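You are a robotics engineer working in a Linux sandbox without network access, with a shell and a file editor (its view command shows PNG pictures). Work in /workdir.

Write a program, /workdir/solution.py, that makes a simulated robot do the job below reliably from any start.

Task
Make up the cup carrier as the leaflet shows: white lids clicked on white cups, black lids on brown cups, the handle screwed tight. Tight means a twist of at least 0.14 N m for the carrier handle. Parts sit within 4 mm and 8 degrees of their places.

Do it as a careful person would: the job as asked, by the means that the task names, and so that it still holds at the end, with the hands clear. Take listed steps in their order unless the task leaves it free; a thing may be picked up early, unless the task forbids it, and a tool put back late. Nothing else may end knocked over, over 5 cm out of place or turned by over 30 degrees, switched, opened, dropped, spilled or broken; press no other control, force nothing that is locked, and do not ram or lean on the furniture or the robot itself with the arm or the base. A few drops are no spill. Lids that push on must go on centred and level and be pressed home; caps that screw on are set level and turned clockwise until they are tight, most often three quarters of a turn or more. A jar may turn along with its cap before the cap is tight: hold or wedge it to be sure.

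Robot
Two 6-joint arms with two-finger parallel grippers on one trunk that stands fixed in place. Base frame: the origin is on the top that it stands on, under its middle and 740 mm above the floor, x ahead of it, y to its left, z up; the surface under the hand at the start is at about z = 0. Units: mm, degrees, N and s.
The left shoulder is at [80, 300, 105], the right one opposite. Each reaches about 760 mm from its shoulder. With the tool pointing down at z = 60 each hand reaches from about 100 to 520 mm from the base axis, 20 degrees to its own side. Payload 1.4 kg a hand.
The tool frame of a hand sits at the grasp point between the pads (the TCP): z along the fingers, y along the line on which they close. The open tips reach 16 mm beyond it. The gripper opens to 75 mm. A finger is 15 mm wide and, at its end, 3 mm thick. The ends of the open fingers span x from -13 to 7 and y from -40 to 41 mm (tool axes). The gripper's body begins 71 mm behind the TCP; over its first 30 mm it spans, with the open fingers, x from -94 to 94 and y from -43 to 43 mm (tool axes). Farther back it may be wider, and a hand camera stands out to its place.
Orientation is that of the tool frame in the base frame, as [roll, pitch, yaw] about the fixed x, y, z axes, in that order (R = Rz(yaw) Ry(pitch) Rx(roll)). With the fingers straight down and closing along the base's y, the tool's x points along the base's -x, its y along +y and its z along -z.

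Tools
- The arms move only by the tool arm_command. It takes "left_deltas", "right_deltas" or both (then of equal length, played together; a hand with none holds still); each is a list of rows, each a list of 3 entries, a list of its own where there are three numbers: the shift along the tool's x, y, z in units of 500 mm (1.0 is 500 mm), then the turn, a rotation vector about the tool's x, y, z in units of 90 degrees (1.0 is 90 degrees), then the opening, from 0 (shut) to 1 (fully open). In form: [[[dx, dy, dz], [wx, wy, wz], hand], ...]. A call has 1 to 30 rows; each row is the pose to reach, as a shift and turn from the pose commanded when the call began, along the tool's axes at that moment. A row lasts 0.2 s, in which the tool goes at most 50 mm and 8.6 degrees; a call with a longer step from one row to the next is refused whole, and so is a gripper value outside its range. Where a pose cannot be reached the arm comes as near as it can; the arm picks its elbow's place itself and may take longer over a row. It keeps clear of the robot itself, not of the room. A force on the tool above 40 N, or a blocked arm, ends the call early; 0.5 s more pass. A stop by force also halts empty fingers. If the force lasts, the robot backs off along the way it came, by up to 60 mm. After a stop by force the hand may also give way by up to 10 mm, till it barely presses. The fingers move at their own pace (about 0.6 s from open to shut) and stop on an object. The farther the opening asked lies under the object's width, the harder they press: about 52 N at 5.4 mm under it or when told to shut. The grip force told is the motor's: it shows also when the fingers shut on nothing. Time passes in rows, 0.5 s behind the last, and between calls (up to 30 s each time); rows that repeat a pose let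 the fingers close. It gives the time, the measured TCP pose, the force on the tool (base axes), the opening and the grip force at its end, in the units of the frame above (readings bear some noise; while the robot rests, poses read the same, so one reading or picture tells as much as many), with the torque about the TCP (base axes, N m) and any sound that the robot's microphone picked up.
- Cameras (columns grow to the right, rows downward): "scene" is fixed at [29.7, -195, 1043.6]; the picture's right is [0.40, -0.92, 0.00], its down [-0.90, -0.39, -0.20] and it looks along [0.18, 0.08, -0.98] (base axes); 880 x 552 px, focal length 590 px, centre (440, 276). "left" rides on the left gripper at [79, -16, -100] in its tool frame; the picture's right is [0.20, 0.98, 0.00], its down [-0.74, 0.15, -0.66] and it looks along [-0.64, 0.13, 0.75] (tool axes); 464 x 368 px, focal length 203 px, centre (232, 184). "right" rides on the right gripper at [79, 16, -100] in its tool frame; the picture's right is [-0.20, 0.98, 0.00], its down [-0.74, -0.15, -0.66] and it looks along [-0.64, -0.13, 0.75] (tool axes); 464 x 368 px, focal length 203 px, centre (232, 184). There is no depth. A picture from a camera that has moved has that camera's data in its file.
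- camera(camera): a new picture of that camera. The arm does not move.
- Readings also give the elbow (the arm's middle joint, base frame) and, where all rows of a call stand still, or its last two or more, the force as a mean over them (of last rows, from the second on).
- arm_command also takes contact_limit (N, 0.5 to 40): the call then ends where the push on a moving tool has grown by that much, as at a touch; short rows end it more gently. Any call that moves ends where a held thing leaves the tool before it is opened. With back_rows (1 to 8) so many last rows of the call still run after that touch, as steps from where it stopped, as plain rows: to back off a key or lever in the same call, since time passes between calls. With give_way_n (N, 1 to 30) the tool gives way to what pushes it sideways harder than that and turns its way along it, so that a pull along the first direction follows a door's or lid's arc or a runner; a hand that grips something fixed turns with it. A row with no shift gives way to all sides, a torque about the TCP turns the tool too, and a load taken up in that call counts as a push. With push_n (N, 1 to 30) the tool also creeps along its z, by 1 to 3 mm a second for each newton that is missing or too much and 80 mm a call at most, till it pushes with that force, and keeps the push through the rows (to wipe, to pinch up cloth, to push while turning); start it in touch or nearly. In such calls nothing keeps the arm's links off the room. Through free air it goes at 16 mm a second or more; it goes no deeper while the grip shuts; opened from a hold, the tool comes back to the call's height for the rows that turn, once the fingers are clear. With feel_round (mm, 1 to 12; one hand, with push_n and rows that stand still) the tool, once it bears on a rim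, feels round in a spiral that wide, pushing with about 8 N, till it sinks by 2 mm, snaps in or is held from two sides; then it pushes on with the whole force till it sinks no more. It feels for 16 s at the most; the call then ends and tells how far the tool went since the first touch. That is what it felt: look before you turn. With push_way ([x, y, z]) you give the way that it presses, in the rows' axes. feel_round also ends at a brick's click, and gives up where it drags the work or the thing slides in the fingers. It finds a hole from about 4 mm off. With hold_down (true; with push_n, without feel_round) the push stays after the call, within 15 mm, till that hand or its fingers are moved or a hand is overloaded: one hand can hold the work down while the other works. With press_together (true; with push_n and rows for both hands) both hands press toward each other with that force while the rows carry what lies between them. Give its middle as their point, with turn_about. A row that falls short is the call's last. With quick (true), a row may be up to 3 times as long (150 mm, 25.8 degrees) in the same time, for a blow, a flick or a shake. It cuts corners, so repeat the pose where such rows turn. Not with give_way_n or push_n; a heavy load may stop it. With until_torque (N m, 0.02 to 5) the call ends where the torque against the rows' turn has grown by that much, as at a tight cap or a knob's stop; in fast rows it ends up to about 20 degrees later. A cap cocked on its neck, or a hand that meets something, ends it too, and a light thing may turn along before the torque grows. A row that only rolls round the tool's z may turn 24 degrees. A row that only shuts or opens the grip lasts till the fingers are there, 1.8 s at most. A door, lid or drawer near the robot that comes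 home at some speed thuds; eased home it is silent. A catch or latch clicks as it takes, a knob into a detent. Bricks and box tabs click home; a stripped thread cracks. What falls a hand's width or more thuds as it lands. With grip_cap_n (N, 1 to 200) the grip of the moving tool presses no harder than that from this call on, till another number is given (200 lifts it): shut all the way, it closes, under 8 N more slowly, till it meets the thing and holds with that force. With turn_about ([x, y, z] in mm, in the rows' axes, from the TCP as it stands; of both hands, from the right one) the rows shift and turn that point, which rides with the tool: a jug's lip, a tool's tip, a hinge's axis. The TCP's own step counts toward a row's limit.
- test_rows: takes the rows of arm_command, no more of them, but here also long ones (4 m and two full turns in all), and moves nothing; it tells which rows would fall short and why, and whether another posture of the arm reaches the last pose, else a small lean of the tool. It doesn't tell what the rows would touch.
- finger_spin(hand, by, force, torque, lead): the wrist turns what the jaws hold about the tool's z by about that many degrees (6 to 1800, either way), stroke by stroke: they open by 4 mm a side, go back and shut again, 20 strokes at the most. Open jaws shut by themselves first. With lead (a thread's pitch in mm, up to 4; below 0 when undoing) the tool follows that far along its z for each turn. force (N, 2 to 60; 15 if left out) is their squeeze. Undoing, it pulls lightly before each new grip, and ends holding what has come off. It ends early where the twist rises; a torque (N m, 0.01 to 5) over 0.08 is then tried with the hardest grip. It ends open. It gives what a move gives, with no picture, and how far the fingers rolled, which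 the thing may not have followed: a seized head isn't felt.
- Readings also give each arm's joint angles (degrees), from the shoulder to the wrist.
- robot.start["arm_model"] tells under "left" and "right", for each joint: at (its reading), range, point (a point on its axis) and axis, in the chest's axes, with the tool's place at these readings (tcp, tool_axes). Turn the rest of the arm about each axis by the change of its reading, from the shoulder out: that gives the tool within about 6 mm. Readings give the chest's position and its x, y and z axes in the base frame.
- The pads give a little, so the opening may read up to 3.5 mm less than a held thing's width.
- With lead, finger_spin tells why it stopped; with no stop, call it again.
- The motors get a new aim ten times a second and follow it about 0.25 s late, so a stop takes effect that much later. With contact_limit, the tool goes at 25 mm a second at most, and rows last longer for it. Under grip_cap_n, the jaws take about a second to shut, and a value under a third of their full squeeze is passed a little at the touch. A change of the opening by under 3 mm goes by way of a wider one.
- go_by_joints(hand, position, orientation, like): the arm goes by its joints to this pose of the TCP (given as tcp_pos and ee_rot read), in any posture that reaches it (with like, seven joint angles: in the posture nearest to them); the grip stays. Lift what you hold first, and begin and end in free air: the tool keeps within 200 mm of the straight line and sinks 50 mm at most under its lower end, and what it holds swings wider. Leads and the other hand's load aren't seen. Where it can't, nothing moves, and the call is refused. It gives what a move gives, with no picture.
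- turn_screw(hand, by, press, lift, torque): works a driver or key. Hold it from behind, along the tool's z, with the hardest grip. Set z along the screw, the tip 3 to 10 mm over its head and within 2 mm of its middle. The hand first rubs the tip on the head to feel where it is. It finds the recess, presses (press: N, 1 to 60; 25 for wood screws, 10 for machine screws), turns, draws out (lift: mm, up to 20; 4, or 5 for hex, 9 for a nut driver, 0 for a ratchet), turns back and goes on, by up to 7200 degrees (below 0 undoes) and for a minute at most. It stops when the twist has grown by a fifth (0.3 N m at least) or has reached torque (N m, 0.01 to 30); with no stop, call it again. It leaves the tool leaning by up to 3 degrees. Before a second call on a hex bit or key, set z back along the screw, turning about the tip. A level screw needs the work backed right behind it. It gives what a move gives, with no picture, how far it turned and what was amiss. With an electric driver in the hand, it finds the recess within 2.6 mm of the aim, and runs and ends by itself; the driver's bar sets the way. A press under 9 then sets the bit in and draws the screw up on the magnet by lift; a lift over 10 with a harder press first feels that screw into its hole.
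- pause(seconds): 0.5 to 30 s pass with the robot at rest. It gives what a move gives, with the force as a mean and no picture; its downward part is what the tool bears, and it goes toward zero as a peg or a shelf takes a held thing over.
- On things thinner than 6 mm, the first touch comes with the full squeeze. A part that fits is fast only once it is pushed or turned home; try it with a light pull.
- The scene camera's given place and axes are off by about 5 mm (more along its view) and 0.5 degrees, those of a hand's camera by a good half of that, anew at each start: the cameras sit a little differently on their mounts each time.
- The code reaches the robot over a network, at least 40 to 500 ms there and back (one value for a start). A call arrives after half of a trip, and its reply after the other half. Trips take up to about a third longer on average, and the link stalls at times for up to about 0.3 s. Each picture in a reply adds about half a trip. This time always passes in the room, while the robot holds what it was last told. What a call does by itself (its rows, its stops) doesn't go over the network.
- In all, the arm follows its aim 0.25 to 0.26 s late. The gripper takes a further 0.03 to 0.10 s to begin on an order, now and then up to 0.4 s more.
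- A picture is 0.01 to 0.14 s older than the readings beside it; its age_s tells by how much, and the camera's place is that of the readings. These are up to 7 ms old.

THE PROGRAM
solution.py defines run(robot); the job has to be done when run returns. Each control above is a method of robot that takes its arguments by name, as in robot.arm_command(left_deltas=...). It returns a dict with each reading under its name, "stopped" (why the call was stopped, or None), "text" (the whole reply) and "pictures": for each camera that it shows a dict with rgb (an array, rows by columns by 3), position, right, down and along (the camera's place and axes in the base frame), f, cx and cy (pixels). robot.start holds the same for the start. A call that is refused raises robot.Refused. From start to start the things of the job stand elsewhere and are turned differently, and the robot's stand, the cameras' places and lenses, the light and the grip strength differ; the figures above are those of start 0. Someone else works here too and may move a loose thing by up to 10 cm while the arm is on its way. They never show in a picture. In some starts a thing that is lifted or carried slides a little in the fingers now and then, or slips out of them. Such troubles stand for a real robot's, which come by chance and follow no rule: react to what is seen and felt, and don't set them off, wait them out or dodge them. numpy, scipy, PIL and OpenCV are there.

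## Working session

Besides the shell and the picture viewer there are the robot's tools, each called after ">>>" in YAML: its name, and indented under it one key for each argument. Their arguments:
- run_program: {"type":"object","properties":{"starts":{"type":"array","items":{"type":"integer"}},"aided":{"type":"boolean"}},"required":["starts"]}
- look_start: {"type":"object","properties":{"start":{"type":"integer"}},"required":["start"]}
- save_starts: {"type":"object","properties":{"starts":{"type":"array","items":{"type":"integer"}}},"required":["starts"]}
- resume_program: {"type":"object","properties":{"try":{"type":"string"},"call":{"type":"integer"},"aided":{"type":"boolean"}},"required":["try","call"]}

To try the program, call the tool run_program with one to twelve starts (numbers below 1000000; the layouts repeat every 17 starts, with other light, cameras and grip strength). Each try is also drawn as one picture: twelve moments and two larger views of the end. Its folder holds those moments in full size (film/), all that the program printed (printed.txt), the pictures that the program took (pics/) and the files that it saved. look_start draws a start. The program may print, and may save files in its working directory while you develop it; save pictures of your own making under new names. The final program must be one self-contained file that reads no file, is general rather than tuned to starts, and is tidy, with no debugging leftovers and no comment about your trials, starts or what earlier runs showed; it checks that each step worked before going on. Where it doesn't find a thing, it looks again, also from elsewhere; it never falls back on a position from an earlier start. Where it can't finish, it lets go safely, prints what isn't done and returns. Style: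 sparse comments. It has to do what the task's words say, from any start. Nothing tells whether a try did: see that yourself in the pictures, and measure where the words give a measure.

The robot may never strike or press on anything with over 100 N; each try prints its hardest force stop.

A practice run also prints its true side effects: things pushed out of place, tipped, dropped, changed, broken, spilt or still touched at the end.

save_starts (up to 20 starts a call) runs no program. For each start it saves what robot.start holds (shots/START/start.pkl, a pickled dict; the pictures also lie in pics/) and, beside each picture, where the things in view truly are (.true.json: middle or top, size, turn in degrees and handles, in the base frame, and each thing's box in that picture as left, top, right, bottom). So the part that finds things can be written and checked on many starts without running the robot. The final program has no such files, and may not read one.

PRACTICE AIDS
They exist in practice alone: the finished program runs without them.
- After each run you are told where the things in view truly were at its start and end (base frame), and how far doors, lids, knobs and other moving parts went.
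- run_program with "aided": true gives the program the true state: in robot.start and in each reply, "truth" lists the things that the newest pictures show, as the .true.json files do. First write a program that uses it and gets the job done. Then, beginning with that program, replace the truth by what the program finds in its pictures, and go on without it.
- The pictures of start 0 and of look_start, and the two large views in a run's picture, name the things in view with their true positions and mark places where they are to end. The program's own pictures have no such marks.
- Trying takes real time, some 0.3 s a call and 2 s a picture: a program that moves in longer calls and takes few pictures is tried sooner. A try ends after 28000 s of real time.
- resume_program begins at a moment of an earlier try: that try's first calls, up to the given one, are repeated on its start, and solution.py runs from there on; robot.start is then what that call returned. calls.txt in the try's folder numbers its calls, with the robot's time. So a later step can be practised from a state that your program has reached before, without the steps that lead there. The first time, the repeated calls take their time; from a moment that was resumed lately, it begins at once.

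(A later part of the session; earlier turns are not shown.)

```bash
cd /workdir; ls; cat mk.sh; wc -l src/*.py
```

```text
__pycache__
cl.py
dev.py
ed.py
mk.sh
nt.sh
old
ov.py
pics
rp.py
runs
shots
solution.py
src
start0
tmp
tr.py
#!/bin/bash
cd /workdir; cat src/[a-x]_*.py $1 src/y_dev.py src/z_dev.py > solution.py; python3 -m py_compile solution.py
   197 src/a_geom.py
   107 src/b_body.py
   150 src/c_view.py
   187 src/d_world.py
   422 src/e_scene.py
   309 src/f_arm.py
   117 src/g_plan.py
   592 src/h_job.py
    36 src/y_dev.py
    34 src/z_dev.py
  2151 total
```

```bash
cd /workdir; cat src/a_geom.py src/b_body.py
```

```text
"""Makes up the cup carrier: cups into their rings, lids clicked on, the handle screwed tight."""
import itertools
import re
from contextlib import contextmanager, suppress

import cv2
import numpy as np
from scipy import linalg, ndimage
from scipy.spatial import ConvexHull
from scipy.spatial.transform import Rotation

UP = np.array([0.0, 0.0, 1.0])


# ---------------------------------------------------------------- geometry

def rot(axis, degrees):
    a = np.radians(degrees)
    k = "xyz".index(axis)
    i, j = (k + 1) % 3, (k + 2) % 3
    R = np.zeros(np.shape(a) + (3, 3))
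    R[..., k, k] = 1
    R[..., i, i] = R[..., j, j] = np.cos(a)
    R[..., j, i] = np.sin(a)
    R[..., i, j] = -np.sin(a)
    return R


def turned(vector):
    return cv2.Rodrigues(np.radians(np.asarray(vector, float)))[0]


def turn_of(R):
    return Rotation.from_matrix(R[:3, :3]).as_rotvec(degrees=True)


def pose(R=np.eye(3), p=(0, 0, 0)):
    T = np.zeros(np.broadcast_shapes(np.shape(R)[:-2], np.shape(p)[:-1]) + (4, 4))
    T[..., :3, :3], T[..., :3, 3], T[..., 3, 3] = R, p, 1
    return T


def inv(T):
    return pose(T[:3, :3].T, -T[:3, :3].T @ T[:3, 3])


def apply(T, points):
    return np.asarray(points, float) @ T[:3, :3].T + T[:3, 3]


def shifted(T, by):
    return pose(T[..., :3, :3], T[..., :3, 3] + by)


def about(point, R):
    return pose(R, point - R @ point)


def blend(A, B, t):
    R = A[:3, :3] @ turned(t * turn_of(A[:3, :3].T @ B[:3, :3]))
    return pose(R, A[:3, 3] + t * (B[:3, 3] - A[:3, 3]))


def norm(v):
    return np.linalg.norm(v, axis=-1)


def unit(v):
    v = np.asarray(v, float)
    return v / np.maximum(norm(v), 1e-9)[..., None]


def wrap(degrees, period=360.0):
    return (degrees + period / 2) % period - period / 2


def heading(v):
    return np.degrees(np.arctan2(v[1], v[0]))


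def angle_between(a, b):
    return np.degrees(np.arccos(np.clip(unit(a) @ unit(b), -1, 1)))


def aligning(a, b):
    """The least rotation that takes direction a to direction b."""
    axis = np.cross(a, b)
    if norm(axis) < 1e-6:
        axis = np.cross(a, [0.6, 0.8, 0.01])
    return turned(unit(axis) * angle_between(a, b))


def circle(radius, z=0.0, n=48):
    a = np.arange(n) * 2 * np.pi / n
    return np.c_[radius * np.cos(a), radius * np.sin(a), np.full(n, float(z))]


def lathe(*profile):
    return np.vstack([circle(radius, z) for radius, z in profile])


def box(x, y, z):
    return np.array(list(itertools.product(x, y, z)), float)


def twists(R, pivot):
    """Motion of space per mm of shift along, and per degree of turn about, axes R at a pivot."""
    turn = np.radians(R)
    return np.block([[R, np.cross(pivot, turn.T).T], [np.zeros((3, 3)), turn]])


# ---------------------------------------------------------------- kinematics

SHOULDER = np.array([20.0, 0.0, 105.0])
UPPER_ARM = np.array([0.0, 0.0, 264.0])
FOREARM = np.array([-60.0, 0.0, 245.0])
WRIST = np.array([0.0, 0.0, 74.0])
TOOL = np.array([44.0, 0.0, 166.3])
JOINT_AXES = "zyyyxz"
MID_POSTURE = np.array([0.0, 15.0, 95.0, 60.0, 0.0, 0.0])


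class Chain:
    """One arm's six joints, counted alike for both sides, and what is known of its errors.

    The state holds a shift and turn for each link and for the camera, then each joint's
    error of scale, then each joint's passing error.
    """

    def __init__(self, side, model):
        s = 1.0 if side == "right" else -1.0
        self.signs = np.array([s, 1, 1, 1, s, s])
        self.foot = np.array([*model["point"][0][:2], 0.0])
        ends = np.array([self.angles(end) for end in np.array(model["range"]).T])
        self.low, self.high = ends.min(0), ends.max(0)
        self.low[2] = 26.0
        self.ideal = pose(p=np.array([self.foot, SHOULDER, UPPER_ARM, FOREARM, WRIST, 0 * UP, [78.8, 16.4 * s, -100]]))
        self.ideal[6, :3, :3] = rot("z", 90 + 11.72 * s) @ rot("x", -41.08)
        self.slop = np.array([0.17, 0.1, 0.1, 0.15, 0.1, 0.1])
        links = np.tile([1.5, 1.5, 1.5, 0.7, 0.7, 0.7], (6, 1))
        links[range(6), [3 + "xyz".index(a) for a in JOINT_AXES]] = [1, 1.5, 1.5, 2.5, 2, 2.5]
        self.spread = np.r_[links.ravel(), [2, 2, 4], [0.3] * 3, [0.007] * 6, self.slop]
        self.set(np.zeros(len(self.spread)))

    def set(self, state, change=0.0):
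        self.state = state + change
        errors = self.state[:42].reshape(7, 6)
        self.links = self.ideal @ pose([turned(e[3:]) for e in errors], errors[:, :3])

    def angles(self, reading):
        return (np.delete(np.asarray(reading, float), 2) - [0, 0, 0, 0, 90, 0]) * self.signs

    def frames(self, q, true=True):
        """The frame after each joint, then the tool's: as they truly lie, or as the robot reads them."""
        q = np.asarray(q, float)
        if true:
            q = q + self.state[42:48] * (q - MID_POSTURE) + self.state[48:]
        T, out = np.eye(4), []
        for k, axis in enumerate(JOINT_AXES):
            T = T @ (self.links if true else self.ideal)[k] @ pose(rot(axis, q[..., k]))
            out.append(T)
        return out + [T @ pose(p=TOOL)]

    def tool(self, q, true=True):
        return self.frames(q, true)[-1]

    def sway(self, q, camera):
        """Motion of the tool, or of its camera, for each entry of the state."""
        frames = self.frames(q)
        joints = [before @ link for before, link in zip([np.eye(4)] + frames[:5] + frames[6:], self.links)]
        blocks = [twists(T[:3, :3], T[:3, 3]) for T in joints]
        axes = np.array([b[:, 3 + "xyz".index(a)] for b, a in zip(blocks, JOINT_AXES)]).T
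        return np.hstack(blocks[:6] + [blocks[6] * camera, axes * (q - MID_POSTURE), axes])

    def solve(self, T, true=True):
        """Joint readings for tool poses; those out of reach get a negative slack."""
        if true:
            q = self.solve(T, False)
            for _ in range(3):
                q = self.solve(self.tool(q, False) @ np.linalg.inv(self.tool(q)) @ T, False)
            return q
        w = T[..., :3, 3] - T[..., :3, :3] @ TOOL - self.foot
        yaw = np.degrees(np.arctan2(w[..., 1], w[..., 0]))
        M = rot("z", -yaw) @ T[..., :3, :3]
        pitch = np.arctan2(M[..., 0, 2], M[..., 2, 2])
        x = norm(w[..., :2]) - SHOULDER[0] - WRIST[2] * np.sin(pitch)
        z = w[..., 2] - SHOULDER[2] - WRIST[2] * np.cos(pitch)
        a, b = norm(UPPER_ARM), norm(FOREARM)
        bend = np.arccos(np.clip((x * x + z * z - a * a - b * b) / (2 * a * b), -1, 1))
        shoulder = np.arctan2(x, z) - np.arctan2(b * np.sin(bend), a + b * np.cos(bend))
        elbow = bend - np.arctan2(FOREARM[0], FOREARM[2])
        rest = [shoulder, elbow, pitch - shoulder - elbow, -np.arcsin(np.clip(M[..., 1, 2], -1, 1)),
                np.arctan2(M[..., 1, 0], M[..., 1, 1])]
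        return wrap(np.stack([yaw, *np.degrees(rest)], -1))

    def slack(self, q):
        return np.minimum(q - self.low, self.high - q).min(-1)


# ---------------------------------------------------------------- shapes

COMPASS = unit(np.vstack([circle(1, z, 12) for z in (-1, 0, 1)]))


class Solid:
    """A convex piece of a thing."""

    def __init__(self, points, colour=None):
        self.points, self.colour = np.asarray(points, float), colour
        self.middle = (self.points.min(0) + self.points.max(0)) / 2
        self.radius = norm(self.points - self.middle).max()
        faces = ConvexHull(self.points[::4] if len(self.points) > 90 else self.points).equations[:, :3]
        self.normals = unit(np.unique(np.vstack([faces, COMPASS]).round(2), axis=0))
        self.offsets = (self.points @ self.normals.T).max(0)

    def distance(self, p):
        return (p @ self.normals.T - self.offsets).max(-1)

    def entry(self, eye, points, margin=0.0):
        """How far along the lines from the eye to these points it is met, as a share; infinity if not at all."""
        start = self.normals @ eye - self.offsets - margin
        rate = (points - eye) @ self.normals.T
        t = -start / np.where(np.abs(rate) < 1e-9, 1e-9, rate)
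        first = np.where(rate < 0, t, 0).max(1)
        return np.where(first < np.where(rate >= 0, t, 1).min(1), first, np.inf)

    def skin(self):
        """Evenly spread points of the surface, and their outward normals scaled by the area that each stands for."""
        step = np.clip(np.ptp(self.points, axis=0).min() / 3, 4, 8)
        points = self.middle + step * (np.mgrid[-12:12, -12:12, -12:12].reshape(3, -1).T + 0.45)
        points = points[np.abs(self.distance(points)) < step / 2]
        normals = self.normals[(points @ self.normals.T - self.offsets).argmax(1)]
        return points - normals * self.distance(points)[:, None], normals * step ** 2


class Shape:
    """Solids, painted rings (middle, radius, side, colour) and the point by which it is spotted."""

    def __init__(self, name, solids, middle, rings=(), noise=0.5):
        self.name, self.solids, self.rings, self.noise = name, solids, rings, noise
        self.middle = np.array(middle, float)
        self.points = np.vstack([s.points for s in solids])
        self.body = np.vstack([self.points[::4], np.outer(np.linspace(0, 1, 7), self.middle)])
        self.skins = {colour: Solid(np.vstack([s.points for s in solids if s.colour == colour])).skin()
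                      for colour in {s.colour for s in solids} - {None}}

    def distance(self, p):
        return np.min([s.distance(p) for s in self.solids], axis=0)


CARRIER_TOP = 34.0
CARRIER_FLOOR = 6.0
STUD_TOP = 48.0
CUP_HEIGHT = 57.0
CUP_WIDTH = 54.0
BAR_HEIGHT = 100.0
WELLS = [(np.array([41.0 * x, 41.0 * y, 0.0]), "white" if x == y else "tan") for x in (1, -1) for y in (1, -1)]

CARRIER = Shape("carrier", [Solid(box((-82, 82), (-82, 82), (0, CARRIER_TOP)), "thing"),
                            Solid(lathe((2.5, CARRIER_TOP), (2.5, STUD_TOP)))], (0, 0, CARRIER_TOP),
                [(at + 34.4 * UP, radius, side, colour) for at, colour in WELLS
                 for radius, side in ((31.5, 1), (25.5, -1))], noise=0.2)
CUP = Shape("cup", [Solid(lathe((19.8, 0), (26.3, 55)), "paper"),
                    Solid(lathe((27.3, 54.5), (28, 55.7), (27.3, CUP_HEIGHT)), "paper")], (0, 0, 32))
WHITE_LID, BLACK_LID = (Shape("lid", [Solid(lathe((29.9, 0), (29, 5.5)), colour),
                                      Solid(lathe((26.2, 5.5), (23.1, 16.8)), colour)], (0, 0, 7))
                        for colour in ("white", "black"))
HANDLE = Shape("handle", [Solid(lathe((8, -27.8), (9.9, -26), (9.9, 26), (8, 27.8))[:, ::-1] + BAR_HEIGHT * UP, "brown"),
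                          Solid(lathe((4.9, 10), (4.9, 92)), "steel"),
                          Solid(lathe((6.9, 0), (6.9, 11.5)), "steel")], BAR_HEIGHT * UP)
BLOCK = Shape("block", [Solid(box((-27.8, 27.8), (-27.8, 27.8), (0, 15.6)), "brown"), Solid(lathe((2, 15), (2, 26)))], (0, 0, 10))
LEAFLET = Shape("leaflet", [Solid(np.vstack([box((-210, 210), (0, 193), [0]), box((-210, 210), [154], [265])]))],
                (0, 90, 100))
MAST = Shape("mast", [Solid(lathe((52, 0), (52, 50), (40, 110))),
                      Solid(np.vstack([circle(26, 80), circle(26, 545) - [163, 0, 0]])),
                      Solid(box((-190, -70), (-62, 62), (540, 705)))], (0, 0, 0))
ARM_FOOT = Shape("foot", [Solid(box((-38, 38), (-102, 102), (0, 20))), Solid(lathe((45, 0), (55, 140)))], (0, 0, 0))
EYE = Shape("camera", [Solid(box((-20, 20), (-20, 20), (-20, 20)))], (0, 0, 0))
WALL = Shape("wall", [Solid(box((-1500, 1500), (0, 300), (0, 1500)))], (0, 0, 0))

FINGER_TIP = np.vstack([box((-5.7, 6.2), (0, 2.7), [15.6]), box((-29.2, 6.9), (0, 7.5), [-14.4])])
FINGER_ROOT = np.vstack([FINGER_TIP[4:], box([7], (0, 23), (-50, -68)), box([-95], (0, 23), (-50, -68))])
PALM = np.vstack([box((-92, 7), (-43, 43), (-61, -71)), box((-92, 7), (-43, 43), [-110])])
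FINGER_BALLS = np.array([(x, y, z, r) for xs, y, z, r in (
    ((-2.5, 3.5), 1.5, 13.5, 2.5), ((-11, -4, 3.5), 2.2, 4, 3), ((-21, -9, 2.5), 3.2, -8, 4),
    ((-32, -16, 1), 5.5, -22, 6), ((-50, -34, -18, -2), 8.5, -38, 9),
    ((-85, -65, -45, -25, -5), 12, -57, 12)) for x in xs], float)
PALM_BALLS = np.array([(x, y, -76, 15) for x in (-80, -56, -32, -8) for y in (-28, 0, 28)]
                      + [(-44, 0, z, 31) for z in (-110, -140, -168)] + [(-82, 0, -92, 16)], float)
CAMERA_BALLS = np.array([(79, 16, -102, 19), (50, 12, -104, 8), (25, 9, -105, 8), (0, 6, -107, 8)], float)
LINK_BALLS = {
    3: np.array([(-52, 0, 74, 32), (-78, 0, 74, 32), (-35, 0, 35, 28), (0, 0, 0, 42)], float),
    2: np.array([(-60, 0, z, 36) for z in range(10, 240, 45)] + [(0, 0, 0, 45)], float),
    1: np.array([(0, 0, z, 36) for z in range(240, 50, -45)], float)}


def both_fingers(part, opening):
    one = part + np.eye(part.shape[1])[1] * opening / 2
    return [one, one * (1 - 2 * np.eye(part.shape[1])[1])]


def moved(T, balls):
    centres = balls[:, :3] @ np.swapaxes(T[..., :3, :3], -1, -2) + T[..., None, :3, 3]
    return np.concatenate([centres, np.broadcast_to(balls[:, 3:], centres.shape[:-1] + (1,))], -1)
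```

```bash
cd /workdir; cat src/c_view.py src/d_world.py
```

```text
# ---------------------------------------------------------------- pictures

def ramp(x, start, end):
    return np.clip((x - start) / (end - start), 0, 1)


def sample(image, uv):
    flat = np.asarray(uv, np.float32).reshape(-1, 2)
    padded = np.vstack([flat, np.zeros((1024 - len(flat) % 1024, 2), np.float32)]).reshape(-1, 1024, 2)
    values = cv2.remap(image, padded, None, cv2.INTER_LINEAR, borderMode=cv2.BORDER_REPLICATE)
    return values.reshape(-1, *image.shape[2:])[:len(flat)].reshape(uv.shape[:-1] + image.shape[2:])


def table_colour(rgb):
    """The commonest green of a picture, or None if it shows too little of the table."""
    logs = np.log(rgb + 6)
    green = (2 * logs[..., 1] - logs[..., 0] - logs[..., 2] > 0.26) & (rgb[..., 1] > 45) \
        & (rgb[..., 1] > rgb[..., 0]) & (rgb[..., 1] > rgb[..., 2])
    return np.median(rgb[green], axis=0) if green.mean() > 0.04 else None


def colour_maps(rgb, table):
    """How much each pixel looks like each material, with the table as the white balance."""
    logs = np.log(rgb + 6) - np.log(table + 6)
    red, blue = logs[..., 0] - logs[..., 1], logs[..., 2] - logs[..., 1]
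    light = rgb[..., 1] / table[1]
    green = ramp(np.hypot(red, blue), 0.17, 0.09) * ramp(light, 0.15, 0.3)
    brown = ramp(red - blue, 0.17, 0.32) * (1 - green)
    grey = (1 - green) * (1 - brown)
    maps = {"table": green, "thing": 1 - green, "brown": brown, "white": grey * ramp(light, 0.35, 0.55),
            "black": (1 - 0.7 * brown) * np.maximum((1 - green) * ramp(light, 0.6, 0.35), ramp(light, 0.42, 0.28)),
            "tan": brown * ramp(light, 0.4, 0.65), "paper": (1 - green) * ramp(light + 0.08 * brown, 0.25, 0.5),
            "steel": np.full_like(green, 0.6)}
    # Dark things look thinner than they are.
    return {name: cv2.dilate(m.astype(np.float32), None, iterations=int(name in ("black", "brown")))
            for name, m in maps.items()}


class View:
    def __init__(self, picture, last_table):
        raw = np.asarray(picture["rgb"], np.float32)
        self.rgb = cv2.GaussianBlur(raw, (0, 0), 0.6)
        self.linear = cv2.GaussianBlur((raw / 255) ** 2.2, (0, 0), 0.6)
        self.f = picture["f"]
        self.centre = np.array([picture["cx"], picture["cy"]]) - 0.5
        self.size = np.array(raw.shape[1::-1])
        axes = np.array([picture["right"], picture["down"], picture["along"]], float).T
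        self.given = pose(Rotation.from_matrix(axes).as_matrix(), picture["position"])
        self.pose = self.given
        self.table = table_colour(self.rgb)
        if self.table is None:
            self.table = last_table
        self.maps = colour_maps(self.rgb, self.table)
        self.clear = np.ones(raw.shape[:2], np.float32)

    def pixels(self, in_camera):
        return self.centre + self.f * in_camera[..., :2] / np.maximum(in_camera[..., 2:], 1.0)

    def project(self, points):
        return self.pixels(apply(inv(self.pose), points))

    def on_plane(self, uv, z):
        rays = np.concatenate([(uv - self.centre) / self.f, np.ones_like(uv[..., :1])], -1) @ self.pose[:3, :3].T
        return self.pose[:3, 3] + rays * (z - self.pose[2, 3]) / np.minimum(rays[..., 2:], -1e-3)

    def slopes(self, points, normals):
        """How points move along these normals in the picture for a small motion of space."""
        p = apply(inv(self.pose), points)
        along = np.c_[normals, -(normals * p[:, :2]).sum(1) / p[:, 2]] * self.f / p[:, 2:] @ self.pose[:3, :3].T
        return np.c_[along, np.cross(points, along)]

    def shows(self, uv):
        inside = ((uv > 2) & (uv < self.size - 3)).all(-1)
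        return inside & (sample(self.clear, uv) > 0.5)

    def paint(self, image, points, value):
        """Fills the patch that the hull of these points covers."""
        p = apply(inv(self.pose), points)
        ahead, behind = p[p[:, 2] > 15], p[p[:, 2] <= 15]
        if len(ahead) and len(behind):
            a, b = ahead[:, None], behind[None]
            ahead = np.vstack([ahead, (a + (b - a) * (a[..., 2:] - 15) / (a - b)[..., 2:]).reshape(-1, 3)])
        if len(ahead):
            cv2.fillConvexPoly(image, cv2.convexHull(self.pixels(ahead).round().astype(np.int32)), value)

    def outline(self, shape, T):
        """Points of a shape (in its own frame) on the edges that it shows, their outward normals, their colours."""
        to_camera = inv(self.pose) @ T
        solids = [s for s in shape.solids if s.colour and apply(to_camera, s.points)[:, 2].min() > 10]
        corners = [self.pixels(apply(to_camera, s.points)) for s in solids]
        hulls = [cv2.convexHull(uv.astype(np.float32), returnPoints=False)[:, 0] for uv in corners]
        sides = [uv[np.roll(h, -1)] - uv[h] for uv, h in zip(corners, hulls)]
        outward = [unit(d[:, ::-1] * [1, -1]) for d in sides]
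        parts = [(np.zeros((0, 3)), np.zeros((0, 2)), np.full(0, ""))]
        for k, (solid, hull) in enumerate(zip(solids, hulls)):
            run = np.r_[0, np.cumsum(norm(sides[k]))]
            at = np.arange(1, run[-1], max(2.0, run[-1] / 130))
            i = np.searchsorted(run, at) - 1
            share = ((at - run[i]) / (run[i + 1] - run[i]))[:, None]
            points = solid.points[hull[i]] * (1 - share) + solid.points[np.roll(hull, -1)[i]] * share
            uv = self.pixels(apply(to_camera, points))
            free = np.ones(len(uv), bool)
            for j in set(range(len(solids))) - {k}:
                free &= (uv @ outward[j].T - (corners[j][hulls[j]] * outward[j]).sum(1)).max(1) > 0
            parts.append((points[free], outward[k][i][free], np.full(free.sum(), solid.colour)))
        for middle, radius, side, colour in shape.rings:
            points = circle(radius) + middle
            p = apply(to_camera, points)
            if p[:, 2].min() > 10:
                uv = self.pixels(p)
                along = unit(np.roll(uv, -1, 0) - np.roll(uv, 1, 0))
                parts.append((points, side * along[:, ::-1] * [-1, 1], np.full(len(uv), colour)))
        return [np.concatenate(column) for column in zip(*parts)]

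    def match(self, uv, normals, colours, reach):
        """The shift in the picture at which an outline fits best, and how well (0 to 1)."""
        gap = np.clip(np.ptp(uv, axis=0).max() / 30, 1.5, 2.5)
        steps = np.arange(-int(reach / gap), int(reach / gap) + 1) * gap
        shifts = np.stack(np.meshgrid(steps, steps), -1).reshape(-1, 1, 2)
        scores = []
        for colour in set(colours) - {"steel"}:
            k = np.flatnonzero(colours == colour)[::1 + len(uv) // 120]
            inner, outer = (sample(self.maps[colour], uv[k] + d * normals[k] + shifts) for d in (-gap, gap))
            scores.append(np.where(self.shows(uv[k] + shifts), inner * (1 - outer), 0.25))
        if not scores:
            return np.zeros(2), 0.0
        scores = np.hstack(scores).mean(1)
        best = np.argmax(scores - 0.08 * norm(shifts[:, 0]) / max(reach, 1))
        return shifts[best, 0], scores[best]

    def edges(self, uv, normals, colours, reach):
        """Offsets along the normals at which patches of these colours end, and how distinct each is."""
        steps = np.arange(-reach - 2, reach + 2.1, 0.5)
        line = uv[:, None] + steps[:, None] * normals[:, None]
        rgb, inner = sample(self.linear, line), np.zeros(line.shape[:2])
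        for colour in set(colours):
            inner[colours == colour] = sample(self.maps[colour], line[colours == colour])
        slope = norm(rgb[:, 2:] - rgb[:, :-2])[:, 2:-2]
        mid = slope[:, 1:-1]
        contrast = mid / (norm(rgb[:, 4:-4]) + 0.02)
        fit = (0.1 + inner[:, 1:-7]) * (1.25 - inner[:, 7:-1])
        peak = (mid >= slope[:, :-2]) & (mid > slope[:, 2:])
        strength = peak * fit * contrast / (contrast + 0.15)
        best = np.argmax(strength * np.exp(-0.5 * (steps[4:-4] / reach) ** 2), axis=1)
        rows = np.arange(len(uv))
        before, at, after = (slope[rows, best + k] for k in range(3))
        fine = np.clip(0.5 * (after - before) / np.maximum(2 * at - before - after, 1e-6), -1, 1)
        return steps[4:-4][best] + 0.5 * fine, strength[rows, best]


# ---------------------------------------------------------------- where things are

FAR_OFF = (40, 40, 0.15, 0.15, 0.15, 25)
RIGID = (0, 0, 0, 0, 0, 0)
# How far a thing may have got since it was last seen, from the likeliest to the least likely.
STANDING = [RIGID, (2.5, 2.5, 0, 0, 0, 4), (10, 10, 0, 0, 0, 8)]
LYING = [(0.5, 0.5, 0.2, 0.3, 0.3, 0.5), (4, 4, 0.3, 0.5, 0.5, 5), (10, 10, 1, 2, 2, 12)]
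FITTED = [(0.05, 0.05, 0, 0, 0, 0), (1.5, 1.5, 1.5, 3, 3, 3)]
HELD = [(0.2, 0.1, 0.2, 0.2, 0.5, 0.2), (2.5, 0.5, 2.5, 3, 6, 3), (6, 0.5, 6, 8, 15, 6)]


class Thing:
    """A pose with its uncertainty, in the room or relative to what holds it."""

    def __init__(self, shape, local, parent=None):
        self.shape, self.state, self.parent = shape, local, parent
        self.span = None
        self.brownness = 0.0
        self.verdict, self.quality, self.credit = "hidden", 0.0, 0
        self.fitted = self.plain = False

    @property
    def pose(self):
        return self.state if self.parent is None else self.parent.pose @ self.state

    @property
    def at(self):
        return self.pose[:3, 3]

    @property
    def middle(self):
        return apply(self.pose, self.shape.middle)

    @property
    def lean(self):
        return angle_between(self.pose[:3, 2], UP)

    @property
    def freedom(self):
        if self.parent is None:
            return LYING if 3 < self.lean < 177 else STANDING
        return FITTED if isinstance(self.parent, Thing) else HELD

    @property
    def dent(self):
        """A paper cup goes oval between the fingers."""
        if self.shape is not CUP or self.freedom is not HELD:
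            return np.eye(4)
        across = self.state[1, :3]
        return pose(np.eye(3) - max(0, 1 - self.parent.gap / self.parent.hold.width) * np.outer(across, across))

    def distance(self, points):
        return self.shape.distance(apply(inv(self.pose), points))

    def pivot(self, state):
        return np.zeros(3) if self.freedom is HELD else apply(state, self.shape.middle * (self.freedom is LYING))

    def set(self, state, change):
        self.state = shifted(about(self.pivot(state), turned(change[3:])) @ state, change[:3])

    def sway(self):
        frame = np.eye(4) if self.parent is None else self.parent.pose
        own = [(self.span, twists(frame[:3, :3], apply(frame, self.pivot(self.state))))] if self.span else []
        return own if self.parent is None else own + self.parent.sway()


class Belief:
    """A Kalman filter over the arms' errors, the cameras and the things together."""

    def __init__(self):
        self.nodes = []
        self.cov = np.zeros((0, 0))

    def add(self, node, spread):
        node.span = slice(len(self.cov), len(self.cov) + len(spread))
        self.cov = linalg.block_diag(self.cov, np.diag(np.square(spread)))
        self.nodes.append(node)
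        return node

    def drop(self, node):
        self.cov = np.delete(np.delete(self.cov, node.span, 0), node.span, 1)
        size = node.span.stop - node.span.start
        for later in self.nodes[self.nodes.index(node) + 1:]:
            later.span = slice(later.span.start - size, later.span.stop - size)
        self.nodes.remove(node)

    def loosen(self, node, spread, keep=1.0):
        k = np.arange(node.span.start, node.span.stop)[-len(spread):]
        self.cov[k] *= keep
        self.cov[:, k] *= keep
        self.cov[k, k] += np.square(spread)

    def save(self):
        return self.cov.copy(), {node: node.state for node in self.nodes}

    def restore(self, saved, view):
        self.cov = saved[0].copy()
        self.update(saved[1], np.zeros(len(self.cov)), view)

    def update(self, states, change, view):
        for node, state in states.items():
            if node.state is not state or change[node.span].any():
                node.set(state, change[node.span])
        view.pose = view.eye.pose

    def fit(self, view, thing, visible, spreads, least=0.55, reach=40):
        """Takes in the best fit of a thing's outline to a picture; the more freedom it took, the better it must be."""
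        before = kept = self.save()
        thing.quality = 0.0
        for rank, spread in enumerate(spreads):
            if any(spread):
                self.loosen(thing, spread)
            quality = self.pull(view, thing, visible, reach) - min(0.1 * rank, 0.25)
            thing.quality = max(thing.quality, quality)
            if quality > least:
                least, kept = quality, self.save()
            self.restore(before, view)
            if least > 0.78 - 0.1 * rank:
                break
        self.restore(kept, view)
        return kept is not before

    def pull(self, view, thing, visible, reach):
        """Draws a thing's outline onto the edges in a picture; returns how well they then agree."""
        states, change = self.save()[1], np.zeros(len(self.cov))
        for step, width in enumerate((np.clip(3.5 * self.doubt(view, thing), 1, reach), 6, 4, 3, 2, 2)):
            points, normals, colours = visible()
            if len(points) < 12:
                return 0.0
            world = apply(thing.pose, points)
            uv = view.project(world)
            if step == 0:
                offsets, weights = normals @ view.match(uv, normals, colours, width)[0], np.full(len(uv), 0.1)
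            else:
                offsets, strength = view.edges(uv, normals, colours, width)
                weights = ramp(strength, 0.08, 0.35)
            rows = view.slopes(world, normals)
            relative = self.relative(view, thing)
            spread = self.cov @ relative.T
            prior = linalg.block_diag(relative @ spread, 0.25 ** 2)
            aim = offsets + rows @ relative @ change
            rows = np.c_[rows, np.ones(len(rows))]
            weights = weights / (thing.shape.noise ** 2 * max(1.0, len(uv) / 30))
            miss = offsets * (step > 0)
            for scale in (1.0, 0.5, 0.25):
                weighted = rows.T * weights / (1 + (miss / (scale * width)) ** 2) ** 2
                gain = np.linalg.solve(np.eye(7) + weighted @ rows @ prior, weighted)
                miss = aim - rows @ prior @ gain @ aim
            strain = (gain @ aim)[:6]
            change = spread @ strain
            self.update(states, change, view)
        self.cov -= spread @ (gain @ rows)[:6, :6] @ spread.T
        self.cov = (self.cov + self.cov.T) / 2
        # Mirroring steel looks thinner than it is, and a stretch with no edge anywhere near says little.
        steel = colours == "steel"
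        agreed = ramp(strength, 0.08, 0.25) * (np.where(steel, offsets, np.abs(offsets)) < 1.0)
        telling = np.maximum(ramp(view.edges(uv, normals, colours, 7)[1], 0.08, 0.25), np.where(steel, 0.2, 0.5))
        note("    fit", thing.shape.name, len(points), agreed.mean(), agreed.sum() / telling.sum(), strain @ prior[:6, :6] @ strain) if VERBOSE else None  # dev
        return agreed.sum() / telling.sum() * (strain @ prior[:6, :6] @ strain < 30)

    def relative(self, view, thing):
        out = np.zeros((6, len(self.cov)))
        for sign, parts in ((1, thing.sway()), (-1, view.eye.sway())):
            for span, block in parts:
                out[:, span] += sign * block
        return out

    def doubt(self, view, thing):
        """How far off, in pixels, the thing may be from where it is expected."""
        rows = view.slopes(np.array([thing.middle] * 2), np.eye(2)) @ self.relative(view, thing)
        return np.sqrt(max(np.linalg.eigvalsh(rows @ self.cov @ rows.T)[-1], 0))


class HandEye:
    """A hand's camera at one posture."""

    def __init__(self, chain, q):
        self.chain, self.q = chain, q

    @property
    def pose(self):
        return self.chain.tool(self.q) @ self.chain.links[6]

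    def sway(self):
        return [(self.chain.span, self.chain.sway(self.q, True))]
```

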